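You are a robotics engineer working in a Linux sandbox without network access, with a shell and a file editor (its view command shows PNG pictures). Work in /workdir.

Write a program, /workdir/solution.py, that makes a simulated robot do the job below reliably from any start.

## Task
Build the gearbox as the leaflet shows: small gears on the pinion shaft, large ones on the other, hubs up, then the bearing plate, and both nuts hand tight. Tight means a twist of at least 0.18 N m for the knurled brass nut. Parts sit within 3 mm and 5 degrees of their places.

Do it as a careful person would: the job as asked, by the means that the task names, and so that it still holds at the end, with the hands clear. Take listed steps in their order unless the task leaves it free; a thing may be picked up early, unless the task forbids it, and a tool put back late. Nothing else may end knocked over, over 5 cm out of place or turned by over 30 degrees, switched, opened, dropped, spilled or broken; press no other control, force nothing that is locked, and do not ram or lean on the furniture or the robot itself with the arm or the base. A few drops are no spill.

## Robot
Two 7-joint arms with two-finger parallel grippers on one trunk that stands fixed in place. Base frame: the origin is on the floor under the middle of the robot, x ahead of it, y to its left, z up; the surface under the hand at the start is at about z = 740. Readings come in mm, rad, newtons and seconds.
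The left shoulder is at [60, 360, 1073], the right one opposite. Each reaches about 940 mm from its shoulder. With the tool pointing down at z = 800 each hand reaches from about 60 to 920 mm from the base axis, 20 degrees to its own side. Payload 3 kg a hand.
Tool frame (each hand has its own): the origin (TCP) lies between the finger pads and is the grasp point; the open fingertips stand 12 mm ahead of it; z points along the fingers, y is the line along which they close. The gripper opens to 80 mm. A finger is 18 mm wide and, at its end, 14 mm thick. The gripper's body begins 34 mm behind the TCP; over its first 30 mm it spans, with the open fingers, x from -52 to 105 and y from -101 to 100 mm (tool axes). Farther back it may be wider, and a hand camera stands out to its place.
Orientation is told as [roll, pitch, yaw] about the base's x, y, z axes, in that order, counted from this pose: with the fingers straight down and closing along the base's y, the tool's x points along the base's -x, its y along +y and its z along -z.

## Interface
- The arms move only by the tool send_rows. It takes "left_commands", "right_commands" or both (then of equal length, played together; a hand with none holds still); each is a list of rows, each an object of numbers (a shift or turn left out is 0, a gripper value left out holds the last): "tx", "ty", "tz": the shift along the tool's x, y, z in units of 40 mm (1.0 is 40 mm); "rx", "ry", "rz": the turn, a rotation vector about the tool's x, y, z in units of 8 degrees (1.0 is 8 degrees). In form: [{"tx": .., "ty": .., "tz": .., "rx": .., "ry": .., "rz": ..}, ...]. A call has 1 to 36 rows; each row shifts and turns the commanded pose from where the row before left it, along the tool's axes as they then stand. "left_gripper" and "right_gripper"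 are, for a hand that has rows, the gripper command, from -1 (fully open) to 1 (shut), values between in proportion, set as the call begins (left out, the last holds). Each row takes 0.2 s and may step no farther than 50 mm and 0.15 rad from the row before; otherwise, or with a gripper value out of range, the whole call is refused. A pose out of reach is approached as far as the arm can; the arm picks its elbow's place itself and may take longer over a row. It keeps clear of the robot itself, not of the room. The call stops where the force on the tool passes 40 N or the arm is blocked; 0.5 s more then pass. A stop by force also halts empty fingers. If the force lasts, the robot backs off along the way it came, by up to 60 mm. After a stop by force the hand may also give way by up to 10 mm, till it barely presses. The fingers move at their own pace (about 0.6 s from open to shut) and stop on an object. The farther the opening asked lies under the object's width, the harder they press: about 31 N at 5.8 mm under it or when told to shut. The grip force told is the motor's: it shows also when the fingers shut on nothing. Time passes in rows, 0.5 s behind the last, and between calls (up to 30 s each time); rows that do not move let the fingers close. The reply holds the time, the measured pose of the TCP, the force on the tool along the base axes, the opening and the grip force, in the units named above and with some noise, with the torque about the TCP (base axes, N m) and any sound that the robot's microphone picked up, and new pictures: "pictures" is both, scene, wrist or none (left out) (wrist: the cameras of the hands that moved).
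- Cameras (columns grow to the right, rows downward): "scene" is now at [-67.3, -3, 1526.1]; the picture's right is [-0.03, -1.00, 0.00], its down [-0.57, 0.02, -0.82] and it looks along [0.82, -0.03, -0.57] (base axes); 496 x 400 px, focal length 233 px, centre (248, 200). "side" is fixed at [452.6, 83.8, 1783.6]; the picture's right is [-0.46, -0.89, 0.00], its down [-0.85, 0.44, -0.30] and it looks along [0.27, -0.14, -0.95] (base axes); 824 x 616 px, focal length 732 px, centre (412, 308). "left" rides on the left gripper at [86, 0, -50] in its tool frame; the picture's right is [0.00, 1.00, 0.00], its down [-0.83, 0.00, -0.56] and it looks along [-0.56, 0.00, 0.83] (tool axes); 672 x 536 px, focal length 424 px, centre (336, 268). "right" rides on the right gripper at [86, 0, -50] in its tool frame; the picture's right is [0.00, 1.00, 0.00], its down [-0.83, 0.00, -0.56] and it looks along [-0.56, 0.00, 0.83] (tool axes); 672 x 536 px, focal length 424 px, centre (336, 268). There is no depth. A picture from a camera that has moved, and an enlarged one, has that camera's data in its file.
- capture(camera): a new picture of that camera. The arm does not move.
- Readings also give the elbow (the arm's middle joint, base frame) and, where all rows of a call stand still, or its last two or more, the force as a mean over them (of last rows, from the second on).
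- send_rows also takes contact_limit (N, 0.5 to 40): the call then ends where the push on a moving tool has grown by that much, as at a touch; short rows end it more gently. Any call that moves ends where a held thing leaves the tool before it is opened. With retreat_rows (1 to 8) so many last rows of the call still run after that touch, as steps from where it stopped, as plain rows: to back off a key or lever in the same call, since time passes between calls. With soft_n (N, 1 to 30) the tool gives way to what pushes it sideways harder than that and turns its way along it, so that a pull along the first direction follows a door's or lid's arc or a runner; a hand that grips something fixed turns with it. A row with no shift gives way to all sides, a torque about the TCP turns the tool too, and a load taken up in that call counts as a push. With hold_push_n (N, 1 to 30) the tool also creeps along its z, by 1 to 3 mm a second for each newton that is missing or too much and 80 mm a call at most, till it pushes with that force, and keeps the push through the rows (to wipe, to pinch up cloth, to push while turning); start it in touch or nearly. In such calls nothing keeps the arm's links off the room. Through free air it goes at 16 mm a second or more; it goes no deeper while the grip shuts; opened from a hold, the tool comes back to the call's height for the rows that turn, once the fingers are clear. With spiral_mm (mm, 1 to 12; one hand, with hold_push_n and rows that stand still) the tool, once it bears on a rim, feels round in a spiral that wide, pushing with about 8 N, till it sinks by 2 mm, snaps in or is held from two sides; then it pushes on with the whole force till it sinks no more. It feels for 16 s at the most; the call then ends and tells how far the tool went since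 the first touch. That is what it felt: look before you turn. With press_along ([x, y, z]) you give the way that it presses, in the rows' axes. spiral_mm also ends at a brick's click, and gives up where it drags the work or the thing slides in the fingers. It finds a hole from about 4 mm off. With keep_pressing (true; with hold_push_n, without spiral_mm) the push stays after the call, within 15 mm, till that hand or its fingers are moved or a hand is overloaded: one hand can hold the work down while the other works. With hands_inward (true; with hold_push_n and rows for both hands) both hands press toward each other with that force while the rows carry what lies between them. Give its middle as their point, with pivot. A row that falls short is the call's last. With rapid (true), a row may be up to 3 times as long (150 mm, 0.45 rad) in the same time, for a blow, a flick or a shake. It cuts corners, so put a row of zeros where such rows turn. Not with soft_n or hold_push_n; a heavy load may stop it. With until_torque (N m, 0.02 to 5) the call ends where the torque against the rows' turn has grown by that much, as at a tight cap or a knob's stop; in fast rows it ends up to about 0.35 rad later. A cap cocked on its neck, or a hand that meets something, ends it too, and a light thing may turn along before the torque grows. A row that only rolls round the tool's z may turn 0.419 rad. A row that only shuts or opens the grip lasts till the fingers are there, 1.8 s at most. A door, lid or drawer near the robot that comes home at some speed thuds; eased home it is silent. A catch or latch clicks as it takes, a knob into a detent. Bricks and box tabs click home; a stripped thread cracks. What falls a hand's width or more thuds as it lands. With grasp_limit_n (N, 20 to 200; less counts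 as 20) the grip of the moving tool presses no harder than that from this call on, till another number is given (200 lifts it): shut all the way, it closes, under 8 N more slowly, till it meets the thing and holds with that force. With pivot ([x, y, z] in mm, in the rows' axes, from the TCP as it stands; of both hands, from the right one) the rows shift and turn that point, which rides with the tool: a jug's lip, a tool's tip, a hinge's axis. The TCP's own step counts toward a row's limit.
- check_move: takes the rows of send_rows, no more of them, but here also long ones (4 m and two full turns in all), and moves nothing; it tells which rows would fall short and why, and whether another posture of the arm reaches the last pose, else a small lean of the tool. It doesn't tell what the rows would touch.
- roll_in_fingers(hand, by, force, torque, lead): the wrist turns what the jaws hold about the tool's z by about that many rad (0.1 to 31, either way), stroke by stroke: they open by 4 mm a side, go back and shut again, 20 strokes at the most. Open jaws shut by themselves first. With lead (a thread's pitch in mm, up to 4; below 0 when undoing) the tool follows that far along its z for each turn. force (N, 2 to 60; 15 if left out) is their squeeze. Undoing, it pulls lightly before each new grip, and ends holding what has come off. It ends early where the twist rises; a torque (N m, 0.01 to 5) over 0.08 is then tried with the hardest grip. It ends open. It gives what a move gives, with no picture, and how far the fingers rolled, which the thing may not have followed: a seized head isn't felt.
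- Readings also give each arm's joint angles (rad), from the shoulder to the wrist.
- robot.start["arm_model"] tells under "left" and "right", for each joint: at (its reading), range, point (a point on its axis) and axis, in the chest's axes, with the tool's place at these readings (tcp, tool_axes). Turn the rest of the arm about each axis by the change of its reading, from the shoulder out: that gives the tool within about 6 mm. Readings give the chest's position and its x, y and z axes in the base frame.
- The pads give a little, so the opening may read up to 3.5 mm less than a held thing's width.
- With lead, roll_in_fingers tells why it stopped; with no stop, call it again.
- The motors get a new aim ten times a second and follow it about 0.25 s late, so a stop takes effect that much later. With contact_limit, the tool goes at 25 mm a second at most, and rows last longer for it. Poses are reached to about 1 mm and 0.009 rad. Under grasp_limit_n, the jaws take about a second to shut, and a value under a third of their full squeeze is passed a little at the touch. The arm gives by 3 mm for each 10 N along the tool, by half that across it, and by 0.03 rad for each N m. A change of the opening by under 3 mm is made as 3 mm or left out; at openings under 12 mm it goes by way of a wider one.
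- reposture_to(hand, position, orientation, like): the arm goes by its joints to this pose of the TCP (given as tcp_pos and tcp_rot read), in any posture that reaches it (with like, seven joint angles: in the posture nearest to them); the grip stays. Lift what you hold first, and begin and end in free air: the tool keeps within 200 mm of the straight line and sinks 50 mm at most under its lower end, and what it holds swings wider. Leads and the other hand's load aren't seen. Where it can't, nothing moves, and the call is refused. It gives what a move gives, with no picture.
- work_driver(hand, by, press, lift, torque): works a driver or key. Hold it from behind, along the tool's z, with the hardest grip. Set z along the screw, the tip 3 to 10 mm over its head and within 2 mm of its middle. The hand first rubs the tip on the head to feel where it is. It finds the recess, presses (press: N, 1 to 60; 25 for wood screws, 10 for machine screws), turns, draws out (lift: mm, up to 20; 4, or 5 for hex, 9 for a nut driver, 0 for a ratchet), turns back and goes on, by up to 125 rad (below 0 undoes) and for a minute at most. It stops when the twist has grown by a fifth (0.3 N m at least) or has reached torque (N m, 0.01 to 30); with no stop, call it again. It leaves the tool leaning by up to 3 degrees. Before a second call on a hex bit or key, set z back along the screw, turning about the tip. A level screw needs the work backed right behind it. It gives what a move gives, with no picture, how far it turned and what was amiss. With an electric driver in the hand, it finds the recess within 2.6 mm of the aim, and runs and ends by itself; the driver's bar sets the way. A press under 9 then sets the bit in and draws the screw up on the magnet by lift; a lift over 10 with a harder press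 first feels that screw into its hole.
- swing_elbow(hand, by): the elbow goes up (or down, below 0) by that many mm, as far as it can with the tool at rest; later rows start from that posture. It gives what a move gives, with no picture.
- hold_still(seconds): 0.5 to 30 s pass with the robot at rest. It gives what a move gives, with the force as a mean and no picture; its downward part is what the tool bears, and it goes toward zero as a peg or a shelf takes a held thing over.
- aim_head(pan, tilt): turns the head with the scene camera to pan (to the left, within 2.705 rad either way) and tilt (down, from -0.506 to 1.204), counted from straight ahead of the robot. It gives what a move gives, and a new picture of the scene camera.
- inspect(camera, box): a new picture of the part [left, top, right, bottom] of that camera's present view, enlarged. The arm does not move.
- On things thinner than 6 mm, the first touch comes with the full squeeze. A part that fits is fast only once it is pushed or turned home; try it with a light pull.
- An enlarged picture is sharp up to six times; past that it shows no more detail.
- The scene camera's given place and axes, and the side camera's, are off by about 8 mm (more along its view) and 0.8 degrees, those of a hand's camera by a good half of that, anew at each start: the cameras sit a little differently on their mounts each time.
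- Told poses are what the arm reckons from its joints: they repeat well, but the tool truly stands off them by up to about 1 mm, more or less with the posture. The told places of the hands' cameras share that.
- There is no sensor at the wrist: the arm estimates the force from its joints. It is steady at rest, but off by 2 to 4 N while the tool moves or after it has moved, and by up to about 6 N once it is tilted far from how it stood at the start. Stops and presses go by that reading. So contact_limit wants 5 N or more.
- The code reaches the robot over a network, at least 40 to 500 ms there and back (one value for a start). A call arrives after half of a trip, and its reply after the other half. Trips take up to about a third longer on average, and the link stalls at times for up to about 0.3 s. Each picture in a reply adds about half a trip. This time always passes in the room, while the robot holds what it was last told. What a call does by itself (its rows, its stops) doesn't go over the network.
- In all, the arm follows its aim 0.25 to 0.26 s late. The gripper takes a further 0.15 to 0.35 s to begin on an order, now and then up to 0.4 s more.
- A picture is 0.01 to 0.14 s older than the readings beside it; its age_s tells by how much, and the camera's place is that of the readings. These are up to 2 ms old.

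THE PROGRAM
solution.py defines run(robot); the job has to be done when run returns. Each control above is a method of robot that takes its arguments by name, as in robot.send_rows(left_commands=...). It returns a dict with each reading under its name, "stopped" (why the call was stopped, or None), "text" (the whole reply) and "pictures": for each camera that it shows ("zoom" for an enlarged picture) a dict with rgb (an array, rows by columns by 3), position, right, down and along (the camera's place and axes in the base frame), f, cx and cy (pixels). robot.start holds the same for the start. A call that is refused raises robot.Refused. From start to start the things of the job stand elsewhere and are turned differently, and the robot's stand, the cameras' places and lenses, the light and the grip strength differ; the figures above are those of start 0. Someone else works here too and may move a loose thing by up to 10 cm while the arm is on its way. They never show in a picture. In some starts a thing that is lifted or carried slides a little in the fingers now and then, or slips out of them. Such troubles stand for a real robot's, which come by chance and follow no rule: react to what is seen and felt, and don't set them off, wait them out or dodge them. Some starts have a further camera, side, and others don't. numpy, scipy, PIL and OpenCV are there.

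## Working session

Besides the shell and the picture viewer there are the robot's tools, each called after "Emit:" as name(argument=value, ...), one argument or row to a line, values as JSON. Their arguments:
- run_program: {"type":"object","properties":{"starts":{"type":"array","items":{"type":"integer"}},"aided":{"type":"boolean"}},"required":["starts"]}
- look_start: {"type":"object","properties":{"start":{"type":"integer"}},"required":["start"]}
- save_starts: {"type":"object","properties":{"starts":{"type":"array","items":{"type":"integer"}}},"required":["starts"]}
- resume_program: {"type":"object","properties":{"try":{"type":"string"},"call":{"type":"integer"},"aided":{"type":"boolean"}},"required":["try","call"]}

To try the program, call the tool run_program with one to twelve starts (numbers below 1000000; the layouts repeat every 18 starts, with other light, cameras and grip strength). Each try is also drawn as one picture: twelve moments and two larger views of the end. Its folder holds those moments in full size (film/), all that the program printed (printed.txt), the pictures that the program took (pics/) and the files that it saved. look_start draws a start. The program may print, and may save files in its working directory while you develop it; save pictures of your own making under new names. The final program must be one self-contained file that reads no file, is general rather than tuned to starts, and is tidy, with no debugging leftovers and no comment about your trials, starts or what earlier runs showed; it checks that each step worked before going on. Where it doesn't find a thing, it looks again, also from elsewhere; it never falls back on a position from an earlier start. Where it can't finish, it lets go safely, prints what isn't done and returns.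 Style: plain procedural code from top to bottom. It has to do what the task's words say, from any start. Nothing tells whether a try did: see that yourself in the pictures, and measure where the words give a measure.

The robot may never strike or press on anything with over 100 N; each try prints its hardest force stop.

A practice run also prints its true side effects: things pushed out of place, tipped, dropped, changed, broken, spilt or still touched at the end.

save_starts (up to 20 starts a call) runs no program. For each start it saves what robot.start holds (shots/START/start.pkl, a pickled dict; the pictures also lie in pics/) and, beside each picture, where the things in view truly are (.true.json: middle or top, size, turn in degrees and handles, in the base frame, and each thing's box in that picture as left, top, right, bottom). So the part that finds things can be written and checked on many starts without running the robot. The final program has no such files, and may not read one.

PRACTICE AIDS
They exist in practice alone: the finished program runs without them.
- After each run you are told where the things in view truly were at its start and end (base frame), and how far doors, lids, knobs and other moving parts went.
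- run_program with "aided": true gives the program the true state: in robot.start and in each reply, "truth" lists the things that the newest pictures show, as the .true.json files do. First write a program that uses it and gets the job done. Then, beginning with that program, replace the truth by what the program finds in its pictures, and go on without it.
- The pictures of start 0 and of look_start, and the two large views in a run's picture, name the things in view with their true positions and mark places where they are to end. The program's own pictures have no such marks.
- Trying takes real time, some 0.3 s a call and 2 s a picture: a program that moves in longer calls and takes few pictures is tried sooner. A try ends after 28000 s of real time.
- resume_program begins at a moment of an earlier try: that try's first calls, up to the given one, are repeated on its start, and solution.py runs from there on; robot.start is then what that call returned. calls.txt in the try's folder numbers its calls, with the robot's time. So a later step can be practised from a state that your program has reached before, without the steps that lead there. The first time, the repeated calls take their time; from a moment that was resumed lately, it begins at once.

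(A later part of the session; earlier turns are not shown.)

```bash
cd /workdir && cat src/b_see.py src/c_find.py
```

```text
# ---------------------------------------------------------------- pictures

def camera_of(view):
    """The camera's pose, with the error of its mount taken out."""
    mount = state['mount'][view['hand']]
    return combined(view['told'], (mount[:3], turned(mount[3:])))


def project(view, points):
    position, axes = camera_of(view)
    local = (points - position) @ axes
    return view['f'] * local[..., :2] / np.maximum(local[..., 2:], 1.0) + view['centre']


def make_view(picture, hand, tool, opening):
    axes = turned(rotvec_of(np.array([picture['right'], picture['down'], picture['along']], float).T))
    view = dict(hand=hand, tool=tool, opening=opening, rgb=picture['rgb'], f=picture['f'],
                told=(np.array(picture['position'], float), axes),
                centre=np.array([picture['cx'], picture['cy']]) - 0.5)
    develop(view)
    return view


def develop(view):
    """Adds maps of brightness and colour to a view. They are NaN where the fingers are."""
    smooth = cv2.GaussianBlur(view['rgb'].astype(np.float32), (0, 0), 0.7)
    log = np.log(smooth * state['gains'][view['hand']] + 12).astype(np.float32)
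    hidden = np.zeros(log.shape[:2], np.uint8)
    half = view['opening'] / 2
    for side in (-1, 1):
        corners = [(x, side * (half + y), z) for x in (-10.5, 10.5)
                   for y, z in ((-0.5, 13), (15, 13), (-0.5, -12), (18, -6), (34, -36), (12, -36))]
        outline = project(view, placed(view['tool'], corners)).round().astype(np.int32)
        cv2.fillConvexPoly(hidden, cv2.convexHull(outline), 1)
    log[hidden > 0] = np.nan
    redness = log[..., 0] - log[..., 1]
    warmth = (log[..., 0] + log[..., 1]) / 2 - log[..., 2]
    view['maps'] = dict(
        light=log.mean(axis=2),
        red=np.maximum(redness - 0.55 * abs(warmth), 0),
        green=np.maximum(-redness - 0.55 * abs(warmth), 0),
        yellow=np.maximum(warmth - 1.9 * abs(redness), 0),
        blue=np.maximum(-warmth, 0),
        grey=np.clip(1 - np.hypot(redness, warmth) / 0.5, 0, 1),
        not_wood=np.minimum(np.hypot(redness - 0.24, warmth - 0.46) / 0.35, 1))


def sample(view, feature, points):
    pixels = project(view, points)
    return ndimage.map_coordinates(view['maps'][feature], [pixels[..., 1], pixels[..., 0]], order=1, cval=np.nan)


def level_grid(z, box, step):
    x, y = np.meshgrid(np.arange(box[0], box[1], step), np.arange(box[2], box[3], step), indexing='ij')
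    return np.stack([x, y, np.full(x.shape, z)], axis=-1)


def from_above(view, feature, grid):
    pixels = project(view, grid).astype(np.float32)
    return cv2.remap(view['maps'][feature], pixels[..., 0], pixels[..., 1], cv2.INTER_LINEAR, borderValue=np.nan)


def ring_contrast(image, step, inner, outer, margin):
    """At every cell, by how much a ring around it stands out from what borders on the ring."""
    half = int((outer + margin) / step) + 1
    radius = np.hypot(*np.mgrid[-half:half + 1, -half:half + 1]) * step
    ring = (radius >= inner) & (radius <= outer)
    border = (radius >= inner - margin) & (radius <= outer + margin) & ~ring
    seen = np.isfinite(image).astype(np.float32)
    means = []
    for mask in (ring, border):
        kernel = (mask / mask.sum()).astype(np.float32)
        share = cv2.filter2D(seen, -1, kernel, borderType=cv2.BORDER_CONSTANT)
        total = cv2.filter2D(np.nan_to_num(image), -1, kernel, borderType=cv2.BORDER_CONSTANT)
        means.append(np.where(share > 0.6, total / np.maximum(share, 0.6), np.nan))
    return np.nan_to_num(means[0] - means[1])


def peaks(score, grid, least, count):
    tops = np.argwhere((score == ndimage.maximum_filter(score, 11)) & (score > least))
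    tops = sorted(map(tuple, tops), key=lambda cell: -score[cell])
    return [grid[cell] for cell in tops[:count]]


def mean_seen(values):
    seen = np.isfinite(values)
    return values[seen].mean() if seen.mean() > 0.4 else np.nan


# ---------------------------------------------------------------- fitting a part's edges

EDGE_STEP = 0.125
_REACH = np.arange(-3, 3.01, EDGE_STEP)
_RISE = _REACH * np.exp(-_REACH ** 2 / 0.6)
_RIDGE = (1 - _REACH ** 2 / 1.7) * np.exp(-_REACH ** 2 / 3.4)
_RIDGE -= _RIDGE.mean()
PROFILES = {name: 2 * k / abs(k).sum() for name, k in
            dict(rise=_RISE, fall=-_RISE, ridge=_RIDGE, trough=-_RIDGE).items()}


def rings_of(part):
    """The circles that show on a part: (feature, profile, least contrast, x of middle, radius, height)."""
    if part['kind'] == 'housing':
        return [('light', 'trough', 0.12, x, 12.86, BEARING_TOP) for x in (SPLINED, PINION)]
    if part['kind'] == 'plate':
        return ([('light', 'trough', 0.12, x, 12.5, 12.0) for x in (SPLINED, PINION)]
                + [('light', 'rise', 0.12, x, 4.4, 9.7) for x in STUDS])
    if part['kind'] == 'nut':
        return [('light', 'rise', 0.15, 0.0, 4.1, 13.4), ('yellow', 'fall', 0.08, 0.0, 12.4, 13.7)]
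    if part['kind'] == 'upturned nut':
        return [('light', 'rise', 0.15, 0.0, 4.4, 13.6)] + [('yellow', 'fall', 0.08, 0.0, 12.5, z) for z in (0.5, 9.7)]
    if part['kind'] == 'upturned gear':
        return [(('light', 'grey'), 'either', 0.15, 0.0, radius, 18.0) for radius in (8.2, part['radius'] - 4.7)]
    rings = [(part['paint'], 'rise', 0.04, 0.0, 9.15, 18.0), (part['paint'], 'fall', 0.04, 0.0, 11.9, 18.0)]
    if part['radius'] > 23:
        rings.append((part['paint'], 'ridge', 0.04, 0.0, part['radius'] - 7, 9.0))
    return rings


def outline_sides(towards_eye):
    """The directions from an upright shaft's axis to the two lines of its outline."""
    level = towards_eye * (1, 1, 0)
    along = 7.5 / np.linalg.norm(level, axis=-1, keepdims=True).clip(10)
    return [along * unit(level) + side * np.sqrt(1 - along ** 2) * np.cross(UP, unit(level)) for side in (-1, 1)]


def marks_of(part, eye):
    """Edge points that show from eye, in the part's frame: (feature, profile, least, points, normals, tangents)."""
    if part['kind'] == 'shaft':
        heights = np.linspace(38, part['height'] - 9, 30)[:, None] * UP
        return [(('light', 'grey'), 'either', 0.05, heights + 7.5 * side, np.tile(side, (30, 1)), np.tile(UP, (30, 1)))
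                for side in outline_sides(eye)]
    marks = []
    for feature, profile, least, x, radius, height in rings_of(part):
        normals = circle(int(24 + 1.5 * radius))
        points = normals * radius + (x, 0, height)
        shows = np.ones(len(points), bool)
        if part['kind'] in ('nut', 'upturned nut') and profile == 'fall':
            shows = (((eye - points) * normals).sum(axis=1) < 0) == (height > 1)
        if height < 10 and part['kind'] in ('gear', 'upturned nut'):  # the hub or collar hides some of the ring
            for level in (part['height'] - 4, part['height']):
                passing = points + (eye - points) * (level - height) / (eye[2] - height)
                shows &= np.hypot(passing[:, 0], passing[:, 1]) > (14.5 if part['kind'] == 'gear' else 9.5)
        marks.append((feature, profile, least, points[shows], normals[shows], np.cross(UP, normals[shows])))
    return marks


def profile_response(lines, profile):
    return np.lib.stride_tricks.sliding_window_view(lines, len(_REACH), axis=1) @ PROFILES[profile]


def seen_edges(view, part, pose, span):
    """Looks across each expected edge point for the real edge.

    Gives the points, the normals of the planes through the camera and the real edges, and the points'
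    distances from those planes (NaN where no edge shows).
    """
    eye = camera_of(view)[0]
    offsets = np.arange(-span - 3, span + 3.01, EDGE_STEP)
    rim = len(_REACH) // 2
    found = []
    for feature, profile, least, points, normals, tangents in marks_of(part, placed(inverted(pose), eye)):
        points, normals, tangents = placed(pose, points), normals @ pose[1].T, tangents @ pose[1].T
        lines = points[:, None] + normals[:, None] * offsets[:, None]
        if profile == 'either':
            response = sum(abs(profile_response(sample(view, f, lines), 'rise')) for f in feature)
        else:
            response = profile_response(sample(view, feature, lines), profile)
        in_view = np.isfinite(response[:, response.shape[1] // 2])
        response = np.nan_to_num(response)
        real = points + normals * offsets[rim + response.argmax(axis=1), None]
        planes = unit(np.cross(real - eye, tangents))
        misses = np.where(response.max(axis=1) > least, ((points - real) * planes).sum(axis=1), np.nan)
        found.append((points[in_view], planes[in_view], misses[in_view]))
    return [np.concatenate(column) for column in zip(*found)]


def robust_step(slopes, misses, freedom, drift, scale):
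    """The change that brings the misses to zero, heedless of outliers; freedom bounds drift + change."""
    use = np.isfinite(misses)
    slopes, misses = slopes[use], misses[use]
    prior = np.diag(1 / np.asarray(freedom, float) ** 2)
    change = np.zeros(len(freedom))
    for _ in range(8):
        weights = 1 / (1 + ((misses + slopes @ change) / scale) ** 2) / 0.4 ** 2
        change = -np.linalg.solve(slopes.T @ (slopes * weights[:, None]) + prior,
                                  slopes.T @ (weights * misses) + prior @ drift)
    return change


def fit(views, part, pose, freedom, frame=None, spans=(3.0, 1.5, 1.0)):
    """Moves a pose onto the edges in the views. freedom: likely shifts and turns, in frame (origin, axes).

    Gives the pose and the share of the edge points in view that agree with it.
    """
    origin, axes = frame or (pose[0], np.eye(3))
    drift, agree = np.zeros(6), 0.0
    for span in spans:
        points, planes, misses = map(np.concatenate, zip(*[seen_edges(view, part, pose, span) for view in views]))
        if np.isfinite(misses).sum() < 12:
            return pose, 0.0
        slopes = np.hstack([planes @ axes, np.cross(points - origin, planes) @ axes])
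        change = robust_step(slopes, misses, freedom, drift, span / 4)
        drift += change
        turn = turned(axes @ change[3:])
        pose = origin + turn @ (pose[0] - origin) + axes @ change[:3], turn @ pose[1]
        origin = origin + axes @ change[:3]
        pixel = np.linalg.norm(pose[0] - camera_of(views[0])[0]) / views[0]['f']
        agree = (abs(np.nan_to_num(misses + slopes @ change, nan=9.0)) < part.get('blur', 0.15) + pixel / 2).mean()
    return pose, agree


def on_level(part):
    """The freedom of a part that lies flat at a known height."""
    return 10, 10, 1e-3, 1e-5, 1e-5, 0.2 if part['kind'] in ('plate', 'housing') else 1e-5


# ---------------------------------------------------------------- finding things on the bench

def ring_mean(view, feature, pose, radius, height, x=0.0):
    return mean_seen(sample(view, feature, placed(pose, circle(36) * radius + (x, 0, height))))


def gear_likeness(view, part, pose):
    """How well the gear's size and painted ring suit what lies at the pose."""
    radius, paint = part['radius'], part['paint']
    size = ring_mean(view, 'not_wood', pose, radius - 4.5, 7) - ring_mean(view, 'not_wood', pose, radius + 3.5, 3)
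    if radius < 23:
        return size
    beside = ring_mean(view, paint, pose, radius - 3.5, 8)
    ring = (ring_mean(view, paint, pose, radius - 7, 9) - beside) / max(ring_mean(view, paint, pose, 10.5, 18), 0.1)
    return size + 0.5 * min(ring, 1.0) - 0.15


def spot_gears(view, box, paint):
    grid = level_grid(TABLE + 18, box, 1.0)
    contrast = ring_contrast(np.minimum(from_above(view, paint, grid), 0.4), 1.0, 9.1, 12.0, 2.5)
    found = []
    for spot in peaks(contrast, grid, 0.04, 5):
        pose = flat_pose(spot[0], spot[1])
        likeness, name = max((np.nan_to_num(gear_likeness(view, part, pose)), name)
                             for name, part in PARTS.items() if part.get('paint') == paint)
        if likeness > 0.3 and not ring_mean(view, paint, pose, 6.0, 18) > 0.6 * ring_mean(view, paint, pose, 10.5, 18):
            pose, agree = fit([view], PARTS[name], pose, on_level(PARTS[name]))
            if agree > 0.55:
                found.append((name, PARTS[name], pose, agree))
    return found


def radial_range(view, pose, ways, radii, height):
    """By how much the brightness typically varies across a ring-shaped face, along the given ways out."""
    values = sample(view, 'light', placed(pose, ways[:, None] * radii[:, None] + height * UP))
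    return np.median(np.nan_to_num(np.ptp(values, axis=1)))


def fit_nut(view, pose):
    """Fits a nut that lies either way up. Gives its shape, its pose and the agreement."""
    upright, over = (fit([view], part, pose, on_level(part)) for part in (NUT, upturned(NUT)))
    near_side = circle(36)[circle(36) @ unit(placed(inverted(pose), camera_of(view)[0]) * (1, 1, 0)) > 0.5]
    collar = radial_range(view, over[0], near_side, np.linspace(7, 11, 9), NUT['height']) > 0.33
    return (upturned(NUT), *over) if collar and over[1] > upright[1] + 0.1 else (NUT, *upright)


def spot_nuts(view, box):
    grid = level_grid(TABLE + 14, box, 1.0)
    brass = ring_contrast(np.minimum(from_above(view, 'yellow', grid), 0.4), 1.0, 5.0, 12.0, 4.0)
    hole = -ring_contrast(from_above(view, 'light', grid), 1.0, 0.0, 3.5, 5.0)
    found = []
    for spot in peaks(brass.clip(0) * hole.clip(0), grid, 0.02, 5):
        part, pose, agree = fit_nut(view, flat_pose(spot[0], spot[1]))
        radii = (7, 10) if part is NUT else (6, 8)
        face = sample(view, 'yellow', placed(pose, np.vstack([circle(24) * radius + 14 * UP for radius in radii])))
        if agree > 0.5 and mean_seen(face) > 0.12 and (face < 0.3 * mean_seen(face)).mean() < 0.1:
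            found.append(('nut', part, pose, agree))
    return found


def spot_upturned_gear(view, box, name):
    """A gear on its head shows no paint, only a plain grey disc within its teeth."""
    part = upturned(PARTS[name])
    grid = level_grid(TABLE + 16, box, 1.0)
    contrast = ring_contrast(from_above(view, 'not_wood', grid), 1.0, 0.0, part['radius'], 6.0)
    found = []
    for spot in peaks(contrast, grid, 0.25, 8):
        pose, agree = fit([view], part, flat_pose(spot[0], spot[1]), on_level(part), spans=(4.0, 2.0, 1.0))
        plain = (radial_range(view, pose, circle(36), np.linspace(10, part['radius'] - 6.5, 6), 18) < 0.15
                 and ring_mean(view, 'grey', pose, 10.5, 18) > 0.7)
        if plain and agree > 0.65 and clearance(placed(pose, circle(8) * part['radius'] / 2), obstacles()) > -3:
            found.append((name, part, pose, agree))
    return found


def seal_pairs(view, box, z):
    """Poses of two dark seal rings that lie as far apart as the shafts, taken both ways round."""
    grid = level_grid(z, box, 1.0)
    spots = peaks(-ring_contrast(from_above(view, 'light', grid), 1.0, 11.2, 14.2, 2.5), grid, 0.15, 10)
    return [(a[0], a[1], np.arctan2(b[1] - a[1], b[0] - a[0]))
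            for a in spots for b in spots if abs(gap(a, b) - PINION) < 5.5]


def spot_plate(view, box):
    found = []
    for x, y, yaw in seal_pairs(view, box, TABLE + 12):
        pose, agree = fit([view], PLATE, flat_pose(x, y, TABLE, yaw), on_level(PLATE))
        holes = [ring_mean(view, 'light', pose, 7.0, 10, stud) - ring_mean(view, 'light', pose, 2.5, 10, stud)
                 for stud in STUDS]
        if agree > 0.6 and mean_seen(np.array(holes)) > 0.25:
            found.append(('bearing plate', PLATE, pose, agree))
    return found


def spot_loose_parts(view, sought=None):
    """The gears, nuts and plate that lie flat on the bench where the view is steep and whole enough to trust.

    Gives (name, shape, pose) for each, the surest first. The sought gear is also looked for on its head.
    """
    eye = camera_of(view)[0]
    reach = 1.35 * (eye[2] - TABLE)
    box = (max(BENCH[0] - 30, eye[0] - reach - 60), min(BENCH[1], eye[0] + reach + 60),
           max(BENCH[2], eye[1] - reach - 60), min(BENCH[3], eye[1] + reach + 60))
    if box[1] - box[0] < 60 or box[3] - box[2] < 60:
        return []
    found = spot_nuts(view, box) + spot_plate(view, box)
    for paint in ('red', 'yellow', 'green', 'blue'):
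        found += spot_gears(view, box, paint)
    if sought is not None and PARTS[sought]['kind'] == 'gear' and all(name != sought for name, *_ in found):
        found += [(name, part, pose, 0.0) for name, part, pose, _ in spot_upturned_gear(view, box, sought)]
    sure = []
    for name, part, pose, _ in sorted(found, key=lambda spotted: -spotted[3]):
        whole = np.isfinite(sample(view, 'light', placed(pose, circle(16) * 13 + part['height'] * UP))).all()
        if whole and gap(pose[0], eye) < reach and all(gap(pose[0], other[0]) > 20 for _, _, other in sure):
            sure.append((name, part, pose))
    return sure


def spot_housing(view):
    """The housing is where two seal rings stand in line with the wide dark ring of the big bearing."""
    best, least = None, 0.35
    for x, y, yaw in seal_pairs(view, BENCH, TABLE + BEARING_TOP):
        pose = flat_pose(x, y, TABLE, yaw)
        for shift in level_grid(0.0, (-16, 17, -8, 9), 4.0).reshape(-1, 3):
            moved = placed(pose, shift), pose[1]
            dark = ring_mean(view, 'light', moved, 28, 43, 168) - ring_mean(view, 'light', moved, 19, 43, 168)
            if dark > least and ring_mean(view, 'grey', moved, 45, 20, 168) > 0.5:
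                best, least = pose, dark
    return best


def shaft_likeness(views, spots):
    """For each spot, how plainly the outline of an upright shaft shows over it in all views."""
    heights = np.linspace(TABLE + 48, TABLE + 108, 9)[:, None, None] * UP
    scores = []
    for view in views:
        edges = []
        for side in outline_sides(camera_of(view)[0] - spots):
            inside, outside = (spots * (1, 1, 0) + heights + side * radius for radius in (6.3, 8.7))
            step = sum(abs(sample(view, f, inside) - sample(view, f, outside)) for f in ('light', 'grey'))
            edges.append(np.minimum(step, 0.3))
        scores.append(np.nan_to_num(np.minimum(*edges), nan=0.03).mean(axis=0))
    return np.sqrt(scores).mean(axis=0) ** 2


def standing_shaft(views, part, spots, least=0.0):
    """The pose of a shaft on one of the spots, from views on two sides, or None. least: agreement asked of each."""
    likeness = shaft_likeness(views, spots)
    pose, agree = fit(views, part, flat_pose(*spots[likeness.argmax()]), on_level(part), spans=(1.2, 1.0))
    in_each = all(fit([view], part, pose, [1e-3] * 6, spans=(1.0,))[1] >= least for view in views)
    return pose if likeness.max() > 0.09 and agree > 0.35 and in_each else None


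def spots_around(middle, least, most, step=0.6):
    spots = level_grid(middle[2], (middle[0] - most, middle[0] + most, middle[1] - most, middle[1] + most), step)
    distance = np.linalg.norm(spots - middle, axis=-1)
    return spots[(distance >= least) & (distance <= most)]


def spot_red_bands(view):
    """Where the pinion shaft may stand in its block, going by small patches of red."""
    grid = level_grid(TABLE + 39, BENCH, 2.0)
    red = ring_contrast(np.minimum(from_above(view, 'red', grid), 0.4), 2.0, 0.0, 9.0, 14.0)
    eye = camera_of(view)[0]
    return [(spot + 8 * unit(spot - eye)) * (1, 1, 0) + IN_BLOCK * UP for spot in peaks(red, grid, 0.06, 12)]


def spot_leaflet(views):
    """Points round the white leaflet's footprint: what is pale in every view that sees it."""
    grid = level_grid(TABLE, (BENCH[0], BENCH[1] + 160, BENCH[2], BENCH[3]), 4.0)
    seen, pale = 0, 0
    for view in views:
        light, grey = (from_above(view, feature, grid) for feature in ('light', 'grey'))
        white = (grey > 0.6) & (light > np.nanmedian(light[grey < 0.2]) + 0.1)
        pale = pale + ndimage.binary_closing(white, np.ones((7, 7))) * np.isfinite(light)
        seen = seen + np.isfinite(light)
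    local = placed(inverted(state['housing']), grid)
    behind = local[..., 1] < np.where(abs(local[..., 0] - 74) < 200, -110, -70)
    sheet = ndimage.binary_opening((pale == seen) & (seen > 0) & behind, np.ones((5, 5)))
    if sheet.sum() < 200:
        return np.zeros((0, 2))
    corners = cv2.convexHull(grid[sheet][:, :2].astype(np.float32))[:, 0]
    return np.vstack([np.linspace(a, b, int(gap(a, b) / 12) + 1, endpoint=False)
                      for a, b in zip(corners, np.roll(corners, 1, axis=0))])


# ---------------------------------------------------------------- finding a part that has fallen over

def rims_of(part):
    """For each cylinder that goes to make up a gear, nut or shaft, points on its two rims."""
    if part['kind'] == 'gear':
        cylinders = [(part['radius'] - 1, 0, 9), (12, 0, 18)]
    elif part['kind'] == 'nut':
        cylinders = [(12.5, 4, 14), (9, 0, 14)]
    else:
        cylinders = [(7.5, 0, part['height']), *part['collars']]
    return np.array([np.vstack([circle(20) * radius + z * UP for z in ends]) for radius, *ends in cylinders])


def silhouette(view, bodies):
    """Where convex bodies, each given by points on it, lie in the view's picture."""
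    mask = np.zeros(view['rgb'].shape[:2], np.uint8)
    for outline in project(view, bodies):
        cv2.fillConvexPoly(mask, cv2.convexHull((outline * 8).astype(np.int32)), 1, shift=3)
    return mask


def mark_strange(view):
    """Adds a map that is above zero where the view shows something unknown, and below zero on bare wood."""
    ring, bodies = circle(16), []
    for x, y, cos, sin, length, width, rounding, top in obstacles():
        edge = placed(flat_pose(x, y, TABLE, np.arctan2(sin, cos)), ring * rounding + np.sign(ring) * (length, width, 0))
        bodies.append(np.vstack([edge, edge + (top - TABLE) * UP]))
    unknown = 1 - silhouette(view, np.array(bodies))
    view['maps']['strange'] = (np.nan_to_num(view['maps']['not_wood'] - 0.7).clip(-0.3) / 0.3 * unknown).astype(np.float32)


def spot_strangers(view):
    """The middles of the unknown things that a view shows on the bench, the nearest first."""
    mark_strange(view)
    grid, eye = level_grid(TABLE + 10, BENCH, 2.0), camera_of(view)[0]
    steep = unit(eye - grid)[..., 2] > 0.5
    blobs, count = ndimage.label(ndimage.binary_opening((from_above(view, 'strange', grid) > 0) & steep, np.ones((5, 5))))
    spots = [grid[blobs == blob].mean(axis=0) for blob in range(1, count + 1) if 50 < (blobs == blob).sum() < 3000]
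    return sorted(spots, key=lambda spot: gap(spot, view['tool'][0]))


def grooves(views, part, pose):
    """How much the brightness varies round a shaft's top, where splines tell it from the foot."""
    ring = placed(pose, circle(48) * 7.5 + (part['height'] - 11) * UP)
    return np.mean([np.nan_to_num(abs(np.diff(sample(view, 'light', ring), 2))) for view in views])


def fit_silhouette(views, part, spot):
    """The pose in which the part best covers the unknown thing at the spot in the views, or None."""
    rims = rims_of(part)
    for view in views:
        mark_strange(view)

    def pose_of(along, across, height, slant, yaw):
        axes = turned(UP * yaw) @ turned((0, slant, 0))
        return placed(flat_pose(*spot[:2], TABLE, yaw), (along, across, height)) - axes[:, 2] * part['height'] / 2, axes

    def misfit(values):
        bodies = placed(pose_of(*values), rims)
        covered = sum(view['maps']['strange'][silhouette(view, bodies) > 0].sum() for view in views)
        return 300 * max(TABLE - 1 - bodies[..., 2].min(), 0) - covered

    along, slants = (50, (0.9, 2.2)) if part['kind'] == 'shaft' else (25, (0, np.pi))
    bounds = [(-along, along), (-20, 20), (6, 45), slants, (-4, 4)]
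    rough = optimize.differential_evolution(misfit, bounds, popsize=14, maxiter=50, seed=0, polish=False).x
    steps = np.vstack([np.zeros(5), np.diag((3, 3, 3, 0.1, 0.1))])
    fits = [optimize.minimize(misfit, start, method='Nelder-Mead', options=dict(initial_simplex=start + steps, maxfev=300))
            for start in (rough, rough * (-1, -1, 1, -1, 1) + (0, 0, 0, np.pi, np.pi))]  # either end first
    best = min(fits, key=lambda found: found.fun * (1 + grooves(views, part, pose_of(*found.x))))
    pose, inside, around = pose_of(*best.x), [], []
    for view in views:
        mask = silhouette(view, placed(pose, rims))
        inside += list(view['maps']['strange'][mask > 0])
        around += list(view['maps']['strange'][cv2.dilate(mask, np.ones((15, 15), np.uint8)) > mask])
    shown, bare = np.count_nonzero(inside), np.count_nonzero(around)
    log('  silhouette', placed(pose, UP * part['height'] / 2), pose[1][:, 2], sum(inside) / max(shown, 1), sum(around) / max(bare, 1), shown / len(inside), [(f.fun, grooves(views, part, pose_of(*f.x))) for f in fits])
    state['last'] = pose
    suits = shown > 0.3 * len(inside) and sum(inside) > 0.35 * shown and sum(around) < -0.8 * bare
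    return pose if suits and (part['kind'] != 'shaft' or abs(pose[1][2, 2]) < 0.65) else None


def fallen(part, pose):
    """The shape and pose to reckon with for a part that lies on its side or aslant.

    That pose is of a frame under the place to grip, with y across the part; inner is the part's pose in it.
    """
    shaft, bore = part['kind'] == 'shaft', pose[1][:, 2]
    middle = placed(pose, dict(shaft=75.0, gear=4.5, nut=9.0)[part['kind']] * UP)
    lean = 0.0 if shaft else np.clip((np.arccos(bore[2]) + np.pi / 2) % np.pi - np.pi / 2, -0.5, 0.5)
    axes = turned(UP * np.arctan2(bore[1], bore[0])) @ turned((0, lean, 0))
    reach = min(8 + 25 * shaft * abs(bore[2]), middle[2] - TABLE - 2)
    depth = max(((middle - placed(pose, rims_of(part))) @ axes[:, 2]).max(), reach)
    frame = middle - depth * axes[:, 2], axes
    return dict(part, kind='lying shaft' if shaft else 'aslant', inner=combined(inverted(frame), pose),
                grip=part['grip'] if shaft else 2 * part['radius'] - 1, height=depth + 7.5, tips=depth - reach), frame
```

```bash
cd /workdir && cat src/d_move.py src/e_survey.py src/z_debug.py; cat x6.py; cat clean.py build.sh mk.sh ev.sh
```

```text
# ---------------------------------------------------------------- moving the arms

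def command(control, **arguments):
    state['reply'] = getattr(state['robot'], control)(**arguments)
    return state['reply']


def tool_pose(hand):
    angles = state['reply'][hand + '_tcp_rot']
    return np.array(state['reply'][hand + '_tcp_pos'], float), Rotation.from_euler('xyz', angles).as_matrix() @ DOWN_AXES


def opening_of(hand):
    return state['reply'][hand + '_gripper_width']


def shoulder(hand):
    return np.array([60.0, 360.0 * SIDE[hand], 1073.0])


def turn_onto(a, b):
    """The least turn, as a rotation vector, that takes direction a to direction b."""
    axis = np.cross(a, b)
    return axis * np.arctan2(np.linalg.norm(axis), a @ b) / max(np.linalg.norm(axis), 1e-9)


def tool_axes(yaw, pitch=0.0, roll=0.0):
    """Fingers down and turned by yaw; pitch then tips them away from the camera's side, roll sideways."""
    return turned(UP * yaw) @ turned((0, -pitch, 0)) @ turned((roll, 0, 0)) @ DOWN_AXES


def middle_yaw(hand, position):
    """The yaw at which the last joint stands in the middle of its range."""
    away = position - shoulder(hand)
    return np.arctan2(away[1], away[0]) - SIDE[hand] * np.pi / 4


def yaw_and_lean(hand, pose):
    lean = turn_onto(-UP, pose[1][:, 2])
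    yaw = rotvec_of(turned(-lean) @ pose[1] @ DOWN_AXES)[2]
    middle = middle_yaw(hand, pose[0])
    return middle + (yaw - middle + np.pi) % (2 * np.pi) - np.pi, lean


def in_reach(hand, pose):
    wrist = pose[0] - 210 * pose[1][:, 2]
    back = shoulder(hand) - wrist
    wrist = wrist + 88 * unit(back - (back @ pose[1][:, 2]) * pose[1][:, 2])
    yaw = yaw_and_lean(hand, pose)[0]
    return np.linalg.norm(shoulder(hand) - wrist) < 710 and abs(yaw - middle_yaw(hand, pose[0])) < 2.7


def poses_between(hand, start, goal, step):
    (yaw0, lean0), (yaw1, lean1) = yaw_and_lean(hand, start), yaw_and_lean(hand, goal)
    swing = np.hypot(yaw1 - yaw0, np.linalg.norm(lean1 - lean0))
    count = int(max(np.linalg.norm(goal[0] - start[0]) / step, swing / 0.13)) + 1
    return [(start[0] + t * (goal[0] - start[0]),
             turned(lean0 + t * (lean1 - lean0)) @ tool_axes(yaw0 + t * (yaw1 - yaw0)))
            for t in np.arange(1, count + 1) / count]


def rows_along(poses):
    rows = []
    for before, after in zip(poses, poses[1:]):
        shift, turn = combined(inverted(before), after)
        values = [*(shift / 40), *(np.degrees(rotvec_of(turn)) / 8)]
        rows.append(dict(zip(('tx', 'ty', 'tz', 'rx', 'ry', 'rz'), map(float, values))))
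    return rows


def aim_of(hand):
    """The commanded pose, drawn a little towards the measured one so that it cannot drift."""
    measured, aim = tool_pose(hand), state['aim'].get(hand)
    if aim is None:
        return measured
    return aim[0] + 0.3 * (measured[0] - aim[0]), aim[1] @ turned(0.3 * rotvec_of(aim[1].T @ measured[1]))


def send(hand, rows, opening=None, **options):
    if opening is not None:
        options[hand + '_gripper'] = 1 - opening / 40
    reply = command('send_rows', **{hand + '_commands': rows}, **options)
    if reply['stopped']:
        state['aim'][hand] = None
    return reply


def move(hand, *goals, step=40.0, **options):
    """Moves the tool in straight lines through the goals. Gives why it stopped short, or None."""
    poses = [aim_of(hand)]
    for goal in goals:
        poses += poses_between(hand, poses[-1], goal, step)
    rows = rows_along(poses)
    state['aim'][hand] = goals[-1]
    for first in range(0, len(rows), 36):
        reply = send(hand, rows[first:first + 36], **options)
        if reply['stopped']:
            return reply['stopped']
    if np.linalg.norm(tool_pose(hand)[0] - goals[-1][0]) > 6:
        state['aim'][hand] = None
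        return 'fell short'
    return None


def raised(pose, by):
    return pose[0] + by * UP, pose[1]


def feel_down(hand, goal, limit=8.0):
    """Moves slowly to the goal. Tells whether a touch ended the move."""
    return move(hand, goal, step=4.0, contact_limit=limit) is not None


def press(hand, rows, force, **options):
    """Plays the rows while the tool pushes straight down with the force."""
    state['aim'][hand] = None
    return send(hand, rows, hold_push_n=force, press_along=(-UP @ tool_pose(hand)[1]).tolist(), **options)


def set_opening(hand, opening):
    send(hand, [{}], opening)
    return opening_of(hand)


def look(hand):
    reply = send(hand, [{}], pictures='wrist')
    return make_view(reply['pictures'][hand], hand, tool_pose(hand), opening_of(hand))


# ---------------------------------------------------------------- keeping clear of things

def hand_points(opening):
    """Points on the skin of the fingers, the gripper's body, its camera and the wrist, in tool axes."""
    across = np.linspace(-101, 101, 19)
    fingers = [(x, side * (half + y), z) for side in (-1, 1) for x in (-9.5, 0, 9.5) for half in np.atleast_1d(opening) / 2
               for y, z in ((0, 12), (7, 12), (14, 12), (16, 2), (19, -6), (23, -15), (26, -24))]
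    palm = [(x, y, -34) for x in (-20, -10, 0, 10, 20) for y in across]
    body = [(x, y, z) for x in (-25, 25) for y in across for z in (-75, -115, -160)]
    fittings = [(x, y, z) for x, z in ((-52, -42), (-36, -42), (-52, -82), (40, -75), (58, -64), (75, -52),
                                       (93, -47), (111, -56), (111, -85)) for y in (-18, -9, 0, 9, 18)]
    wrist = [point * 48 - z * UP for point in circle(16) for z in (105, 170)]
    return np.array(fingers + palm + body + fittings + wrist, float)


def solids_of(part):
    """Upright prisms that enclose a part, in its own frame: (x, y, half length, half width, rounding, top)."""
    if part['kind'] == 'block':
        return [(0, 0, 64, 32, 4, 24)]
    if part['kind'] == 'plate':
        columns = ([(x, 0, 19, 12) for x in (SPLINED, PINION)]
                   + [(x, 0, 12.5, 10) for x in (STUDS[0], -40, -26, 24, 76, STUDS[1])])
    elif part['kind'] == 'gear':
        columns = [(0, 0, part['radius'], 9.5), (0, 0, 13, 18)]
    elif part['kind'] == 'shaft':
        columns = [(0, 0, part['radius'], 36), (0, 0, 7.5, part['height'])]
    elif part['kind'] == 'lying shaft':
        columns = [(x, 0, part['radius'] if x < -30 else 8, part['height']) for x in range(-67, 40, 13)]
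    elif part['kind'] == 'housing':
        columns = [(x, 0, radius, 51) for x, radius in ((-22, 62), (0, 62), (22, 61.5), (45, 58.5), (68, 55),
                                                        (92, 52), (115, 56), (140, 60), (168, 64))]
        columns += [(x, y, 6, 51) for x, y in ((227, 23), (216, -41), (176, 62), (153, -60), (95, -50), (24, 60),
                                               (-43, -57), (-62, 45), (-82, -11))]
        columns += [(x, 0, radius, top) for x in STUDS for radius, top in ((11, POST_TOP), (4, STUD_TOP))]
    else:
        columns = [(0, 0, part['radius'], part['height'])]
    base = [(-47, 0, 15, 85, 2, 22), (164, 0, 15, 85, 2, 22), (73, 0, 95, 0, 63, 32)] if part['kind'] == 'housing' else []
    return base + [(x, y, 0, 0, radius, top) for x, y, radius, top in columns]


def obstacles(but=None):
    """All that stands on the bench, as rows (x, y, cos, sin, half length, half width, rounding, top)."""
    things = [(state['shapes'][name], pose) for name, pose in state['poses'].items() if name != but]
    things += [(dict(kind=kind), state[kind]) for kind in ('housing', 'block') if kind in state]
    solids = [(x, y, 1, 0, 0, 0, 7, 1050) for x, y in state['leaflet']]
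    solids += [(x, y, 1, 0, 0, 0, 3, z) for x, y, z in state['touches']]
    for part, pose in things:
        for x, y, *size, top in solids_of(part):
            point = placed(pose, (x, y, top))
            solids.append((*point[:2], *unit(pose[1][:2, 0]), *size, point[2]))
    return np.array(solids, float).reshape(-1, 8)


def clearance(points, solids):
    """How far the points keep from the solids, up to 30; below zero where they cut into one."""
    points = points.reshape(-1, 3)
    middle = points.mean(axis=0)
    reach = np.hypot(*(points - middle)[:, :2].T).max() + solids[:, 4:7].sum(axis=1) + 30
    near = (np.hypot(*(solids[:, :2] - middle[:2]).T) < reach) & (solids[:, 7] > points[:, 2].min() - 30)
    x, y, cos, sin, length, width, rounding, top = solids[near].T
    dx, dy = points[:, :1] - x, points[:, 1:2] - y
    beside = np.hypot((abs(dx * cos + dy * sin) - length).clip(0), (abs(dy * cos - dx * sin) - width).clip(0)) - rounding
    return np.maximum(beside, points[:, 2:] - top).min(initial=30.0)


def footprint(part):
    """Points on the underside of a part and round its edge, in its own frame."""
    return np.vstack([np.vstack([circle(16) * radius, (0, 0, 0)]) + (x, y, 0) for x, y, _, _, radius, _ in solids_of(part)])


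def load_points(hand):
    if hand not in state['held']:
        return np.zeros((0, 3))
    name, hold = state['held'][hand]
    return placed(hold, footprint(state['shapes'][name]))


def travel(hand, goal, **options):
    """Takes the tool to the goal by way of the lowest level at which hand and load pass over everything."""
    start = aim_of(hand)
    body = np.vstack([hand_points(max(opening_of(hand), options.get('opening') or 0)), load_points(hand)])
    solids = obstacles()
    ends = min(clearance(placed(pose, body), solids) for pose in (start, goal))
    lowest = max(start[0][2], goal[0][2])
    for level in np.arange(lowest, max(lowest, 1040) + 16, 15):
        up, over = raised(start, level - start[0][2]), raised(goal, level - goal[0][2])
        if all(clearance(placed(pose, body), solids) > min(18, ends - 1) for pose in poses_between(hand, up, over, 15)):
            break
    goals = [pose for pose, end in ((up, start), (over, goal)) if level > end[0][2] + 1]
    return move(hand, *goals, goal, step=30.0 if hand in state['held'] else 45.0, **options)


def park(hand):
    travel(hand, (np.array([480.0, 400.0 * SIDE[hand], 1000.0]), tool_axes(0.0)))


def other_hand(hand):
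    return 'left' if hand == 'right' else 'right'


def use(hand):
    """Gives one hand the bench to itself."""
    if state.get('working') != hand:
        park(other_hand(hand))
        state['working'] = hand


def look_from(hand, position, yaw=0.0, pitch=0.0):
    """Takes a picture from the position, or from nearer to the shoulder if reach or room ask for that."""
    use(hand)
    stance, solids = (np.array(position, float), tool_axes(yaw, pitch)), obstacles()
    for _ in range(20):
        if in_reach(hand, stance) and clearance(placed(stance, hand_points(80)), solids) > 10:
            break
        stance = stance[0] + 10 * unit(shoulder(hand) - stance[0]), stance[1]
    travel(hand, stance, opening=80)
    return look(hand)


# ---------------------------------------------------------------- getting to know the bench

def find_housing():
    for x, y, pitch in ((640, -30, 0.0), (590, -30, -0.1), (680, -150, 0.0), (660, 90, 0.0), (720, -50, 0.0)):
        view = look_from('right', (x, y, 1040), pitch=pitch)
        pose = spot_housing(view)
        if pose is not None:
            state['housing'] = pose
            return
    raise RuntimeError('the housing is not to be found')


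def adjust_mount(views):
    """Fits the camera's mount and the housing's place to the bearings' seal rings in all views."""
    hand, drift = views[0]['hand'], np.zeros(9)
    freedom = 4, 4, 9, 0.008, 0.008, 0.008, *((10, 10, 0.1) if hand == 'right' else (1, 1, 0.005))
    housing = state['housing']
    for span in (None, None, 1.5, 1.0):
        slopes, misses = [], []
        for view in views:
            camera = camera_of(view)
            guess = housing
            if span is None:
                box = housing[0][0] - 90, housing[0][0] + 90, housing[0][1] - 90, housing[0][1] + 90
                poses = [flat_pose(x, y, TABLE, yaw) for x, y, yaw in seal_pairs(view, box, TABLE + BEARING_TOP)]
                guess = min(poses, key=lambda pose: gap(pose[0], housing[0]), default=housing)
            points, planes, miss = seen_edges(view, HOUSING, guess, span or 2.0)
            moved = placed(housing, placed(inverted(guess), points))
            misses.append(miss + ((moved - points) * planes).sum(axis=1))
            slopes.append(np.hstack([-planes @ camera[1], -np.cross(moved - camera[0], planes) @ camera[1],
                                     planes[:, :2], np.cross(moved - housing[0], planes)[:, 2:]]))
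        slopes, misses = np.vstack(slopes), np.concatenate(misses)
        change = robust_step(slopes, misses, freedom, drift, (span or 8.0) / 4)
        drift += change
        state['mount'][hand] = drift[:6].copy()
        housing = housing[0] + (change[6], change[7], 0), turned(UP * change[8]) @ housing[1]
    return housing, (abs(np.nan_to_num(misses + slopes @ change, nan=9.0)) < 0.4).mean()


def calibrate(hand):
    """Looks at the bearings from several sides to learn how the hand's camera sits and what it takes for grey."""
    seats = placed(state['housing'], (PINION / 2, 0, 0))
    inward = unit((shoulder(hand) - seats) * (1, 1, 0))
    middle = seats + (0 if hand == 'right' else 55) * inward
    views = [look_from(hand, middle + offset, yaw) for offset, yaw in (
        ((-60, 40, 290), 0.0), ((-60, -50 if hand == 'right' else 0, 290), 0.0), ((-10, 0, 190), 0.9 * SIDE[hand]),
        ((-10, 0, 190), -0.3 * SIDE[hand]), ((-10, 0, 190), -1.3 * SIDE[hand]))]
    housing, agree = adjust_mount(views)
    log('calibrate', hand, state['mount'][hand], housing[0], agree)
    if agree < 0.6:
        raise RuntimeError(f'the {hand} camera does not show the bearings plainly')
    if hand == 'right':
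        state['housing'] = housing
    steel = placed(housing, np.vstack([circle(40) * 17 + (x, 0, BEARING_TOP) for x in (SPLINED, PINION)]))
    pixels = [project(view, steel).round().astype(int).clip(0, np.array(view['rgb'].shape[1::-1]) - 1) for view in views]
    grey = np.median(np.vstack([view['rgb'][p[:, 1], p[:, 0]] for view, p in zip(views, pixels)]), axis=0)
    state['gains'][hand] = grey.mean() / grey
    for view in views[:2]:
        develop(view)
    return views[:2]


def loose_parts():
    return [name for name in PARTS if name not in state['fitted'] and all(name != n for n, _ in state['held'].values())]


def forget_round(point, distance):
    """Forgets where the loose parts near a point lie, so that they are looked for anew."""
    for name in loose_parts():
        standing = state['shapes'][name]['kind'] == 'shaft'
        if name in state['poses'] and not standing and gap(state['poses'][name][0], point) < distance:
            del state['poses'][name]


def note_parts(view, sought=None):
    """Brings the places of the loose parts that a view shows up to date."""
    poses, free = state['poses'], loose_parts()
    for name, shape, pose in spot_loose_parts(view, sought):
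        if name == 'nut':
            nuts = [nut for nut in free if PARTS[nut]['kind'] == 'nut']
            name = min(nuts, key=lambda nut: gap(poses[nut][0], pose[0]) if nut in poses else 15, default=None)
        if name in free:
            forget_round(pose[0], 20)
            poses[name], state['shapes'][name] = pose, shape
            free.remove(name)


# Stances (position, yaw, pitch) from which the bench is looked over.
SURVEY = {
    'right': [((600, -290, 1040), 0.0, -0.1), ((560, -60, 1000), 0.0, -0.1)],
    'left': [((590, 290, 1040), 0.0, -0.1), ((790, 210, 1000), -1.2, 0.0), ((770, 250, 1000), 0.0, 0.0)],
}
WIDER_SURVEY = {
    'right': [((620, -420, 980), 0.0, -0.3), ((780, -400, 980), 0.0, -0.1), ((780, -290, 980), 1.2, -0.1),
              ((560, -200, 960), 0.0, -0.3), ((640, -150, 980), 1.2, -0.1), ((760, -100, 1000), 0.0, -0.1)],
    'left': [((580, 100, 960), 0.0, -0.3), ((640, 400, 980), 0.0, -0.3), ((780, 380, 980), 0.0, -0.1),
             ((660, 120, 980), -1.2, -0.1), ((780, 120, 980), 0.0, 0.0)],
}


def foot_height(spot):
    """How high a shaft's foot stands at the spot: in a socket of the block, on the block or on the bench."""
    x, y, _ = abs(placed(inverted(state['block']), spot))
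    if np.hypot(x - BLOCK_PITCH / 2, y) < 6:
        return IN_BLOCK
    return TABLE + 24 if x < 55 and y < 20 else TABLE


def find_splined(views, pinion):
    """Finds the splined shaft in the block beside the pinion shaft or, if the block is known, anywhere near."""
    part = PARTS['splined shaft']
    if 'block' in state and foot_height(pinion) == IN_BLOCK:
        socket = placed(state['block'], (-BLOCK_PITCH / 2, 0, IN_BLOCK - TABLE))
        return (standing_shaft(views, part, spots_around(socket, 0, 4))
                or standing_shaft(views, part, spots_around(pinion, 20, 170, 1.0), least=0.4))
    splined = standing_shaft(views, part, spots_around(pinion, BLOCK_PITCH - 3, BLOCK_PITCH + 3))
    if splined is not None:
        middle, along = (pinion + splined[0]) / 2, pinion - splined[0]
        state['block'] = flat_pose(middle[0], middle[1], TABLE, np.arctan2(along[1], along[0]))
    return splined


def find_shafts(views):
    """Finds the standing shafts, from two near views of each patch of red that may be the pinion's band."""
    red_gear = state['poses'].get('large red gear')
    for band in [band for view in views if view['hand'] == 'right' for band in spot_red_bands(view)]:
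        if red_gear is not None and gap(band, red_gear[0]) < 55:
            continue
        sides = [look_from('right', band + (-70, y, 200), yaw, 0.1) for y, yaw in ((-130, 0.55), (20, -0.35))]
        found = {'pinion shaft': standing_shaft(sides, PARTS['pinion shaft'], spots_around(band, 0, 14))}
        if found['pinion shaft'] and 'splined shaft' not in state['fitted']:
            found['splined shaft'] = find_splined(sides, found['pinion shaft'][0])
        if all(found.values()):
            for name, (foot, _) in found.items():
                state['poses'][name] = flat_pose(foot[0], foot[1], foot_height(foot))
                state['stood'][name], state['shapes'][name] = state['poses'][name][0], PARTS[name]
            state['block views'] = sides
            return


def learn_bench():
    find_housing()
    views = []
    for hand in ('right', 'left'):
        views += calibrate(hand)
        for stance in SURVEY[hand]:
            views.append(look_from(hand, *stance))
            note_parts(views[-1])
    state['leaflet'] = spot_leaflet(views)
    find_shafts(views)


# ---- debugging aids (development only)
import pickle as _pk
_f = open('log.txt', 'w')
_j = open('joints.txt', 'w')
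_n = [0]
def _fmt(a):
    if isinstance(a, np.ndarray): return '[' + ' '.join(_fmt(v) for v in a) + ']'
    if isinstance(a, (float, np.floating)): return f'{a:.1f}' if abs(a) > 20 else f'{a:.2f}' if abs(a) > 1 else f'{a:.3f}'
    if isinstance(a, (tuple, list)): return '(' + ' '.join(_fmt(v) for v in a) + ')'
    if isinstance(a, dict): return '{' + ', '.join(f'{k}: {_fmt(v)}' for k, v in a.items()) + '}'
    return str(a)
def log(*a):
    print(f"{state['reply'].get('time_s', 0):.0f} #{_n[0]}", *map(_fmt, a), file=_f, flush=True)
_command = command
def command(control, **arguments):
    _n[0] += 1
    reply = _command(control, **arguments)
    print(_n[0], control, *[_fmt(np.array(reply[h + k])) for h in ('right', 'left') for k in ('_tcp_pos', '_tcp_rot', '_joint angles', '_elbow')], reply.get('stopped'), file=_j, flush=True)
    if reply.get('stopped') and 'contact_limit' not in arguments: log('   STOP', control, reply['stopped'][:150], [reply[h + '_tcp_pos'] for h in SIDE])
    for l in reply['text'].split('\n'):
        if 'sound' in l.lower() or 'heard' in l.lower(): log('   SOUND', l[:150])
    return reply
def truth_of(name):
    key = name.replace(' gear', '').replace('first ', '').replace('second ', '')
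    return [(t['centre'], t['yaw'], t['tilt']) for t in state['reply'].get('truth') or [] if key in t['name']]
def truth_all():
    try:
        _n[0] += 1
        r = state['robot'].capture(camera='scene')
    except Exception: return None
    return [(t['name'][:14], t['centre'], t['tilt']) for t in r.get('truth') or []]
def truth_hold(hand, name):
    T = [(placed(inverted(tool_pose(hand)), c), t) for c, y, t in truth_of(name)]
    return ('TRUE', [(c, t) for c, t in T if np.linalg.norm(c) < 90])
def keep(view, tag, when=True):
    if not when: return
    d = {k: v for k, v in view.items() if k != 'maps'}
    d['rgb'] = cv2.imencode('.png', view['rgb'])[1]
    d.update(mount=dict(state['mount']), gains=dict(state['gains']), housing=state.get('housing'), held=dict(state['held']), poses=dict(state['poses']), truth=state['reply'].get('truth'), fitted=list(state['fitted']), block=state.get('block'), leaflet=state['leaflet'], shapes=dict(state['shapes']), sockets=dict(state['stood']))
    _pk.dump(d, open(f'v{_n[0]:04d}_{tag}.pkl', 'wb'))
def truth_now(key):
    try:
        _n[0] += 1
        r = state['robot'].capture(camera='right')
    except Exception: return None
    return [(t['centre'], t['yaw']) for t in r.get('truth') or [] if key in t['name'] and t['centre'][2] > 800]

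# test: the shafts are dropped on their way
_thread_on = thread_on
_rng = np.random.default_rng()
_dropped = set()
def _drop(name):
    part = PARTS[name]; seat = seat_of(name)
    goal = tool_for('right', np.array([seat[0][0], seat[0][1], entry_height(part) + 15]), housing_yaw() - (np.pi / 2 if part['kind'] == 'shaft' else 0))
    up = raised(tool_pose('right'), max(goal[0][2] + 3 - tool_pose('right')[0][2], 60))
    goal = raised(goal, up[0][2] - goal[0][2])
    path = poses_between('right', up, goal, 20.0)
    k = int(_rng.integers(1, max(len(path) - _KEEP, 2)))
    move('right', up, *path[:k], step=21.0)
    if 'right' not in state['held']: return
    del state['held']['right']
    here = tool_pose('right')[0]
    move('right', *(path[k:k + 2] or [goal]), step=21.0, opening=part['grip'] + 5)
    send('right', [{}] * 8)
    key = name.replace(' gear', '').replace('first ', '').replace('second ', '')
    log('DROP', name, here, 'k', k - len(path), [t for t in truth_all() or [] if key[:14] in t[0] or 'nut' in name and 'brass' in t[0]])
def thread_on(name):
    if name not in _dropped and _WANT(name):
        _dropped.add(name); _drop(name); return False
    return _thread_on(name)
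_fit_part = fit_part
def fit_part(name):
    if _STOP(name): raise RuntimeError('the test is over')
    return _fit_part(name)
_KEEP = 7
_WANT = lambda name: 'shaft' in name
_STOP = lambda name: 'shaft' not in name
# builds the final file: the sources without their debugging lines
import glob,ast,re
out=[]
for f in sorted(glob.glob('/workdir/src/[a-g]_*.py')):
    out+=[l for l in open(f).read().rstrip('\n').split('\n') if not re.match(r'\s*(log|keep)\(',l)]
s='\n'.join(out)+'\n'
ast.parse(s)
assert 'truth' not in s and 'keep(' not in s
open('/workdir/solution.py','w').write(s)
print(len(out),'lines; longest',max(map(len,out)))
cd /workdir && cat src/[a-g]_*.py src/z_debug.py > solution.py && python -c "import ast;ast.parse(open('solution.py').read())" && wc -l solution.py
#!/bin/sh
# build the library plus a test file that defines its own run()
cd /workdir && cat src/[a-g]_*.py src/z_debug.py $1 > solution.py
#!/bin/sh
# notable events of a run
for f in runs/$1*/log.txt; do echo "== $f"; grep -E "STOP|LOST|FAILED|again|spiral|drag|width|search|SOUND|upset|turn over|stand up" $f | grep -v "torque asked" | cut -c1-${2:-170} | sed 's/; the commanded pose is now the measured one//; s/send_rows stopped in//' | head -${3:-14}; done
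```

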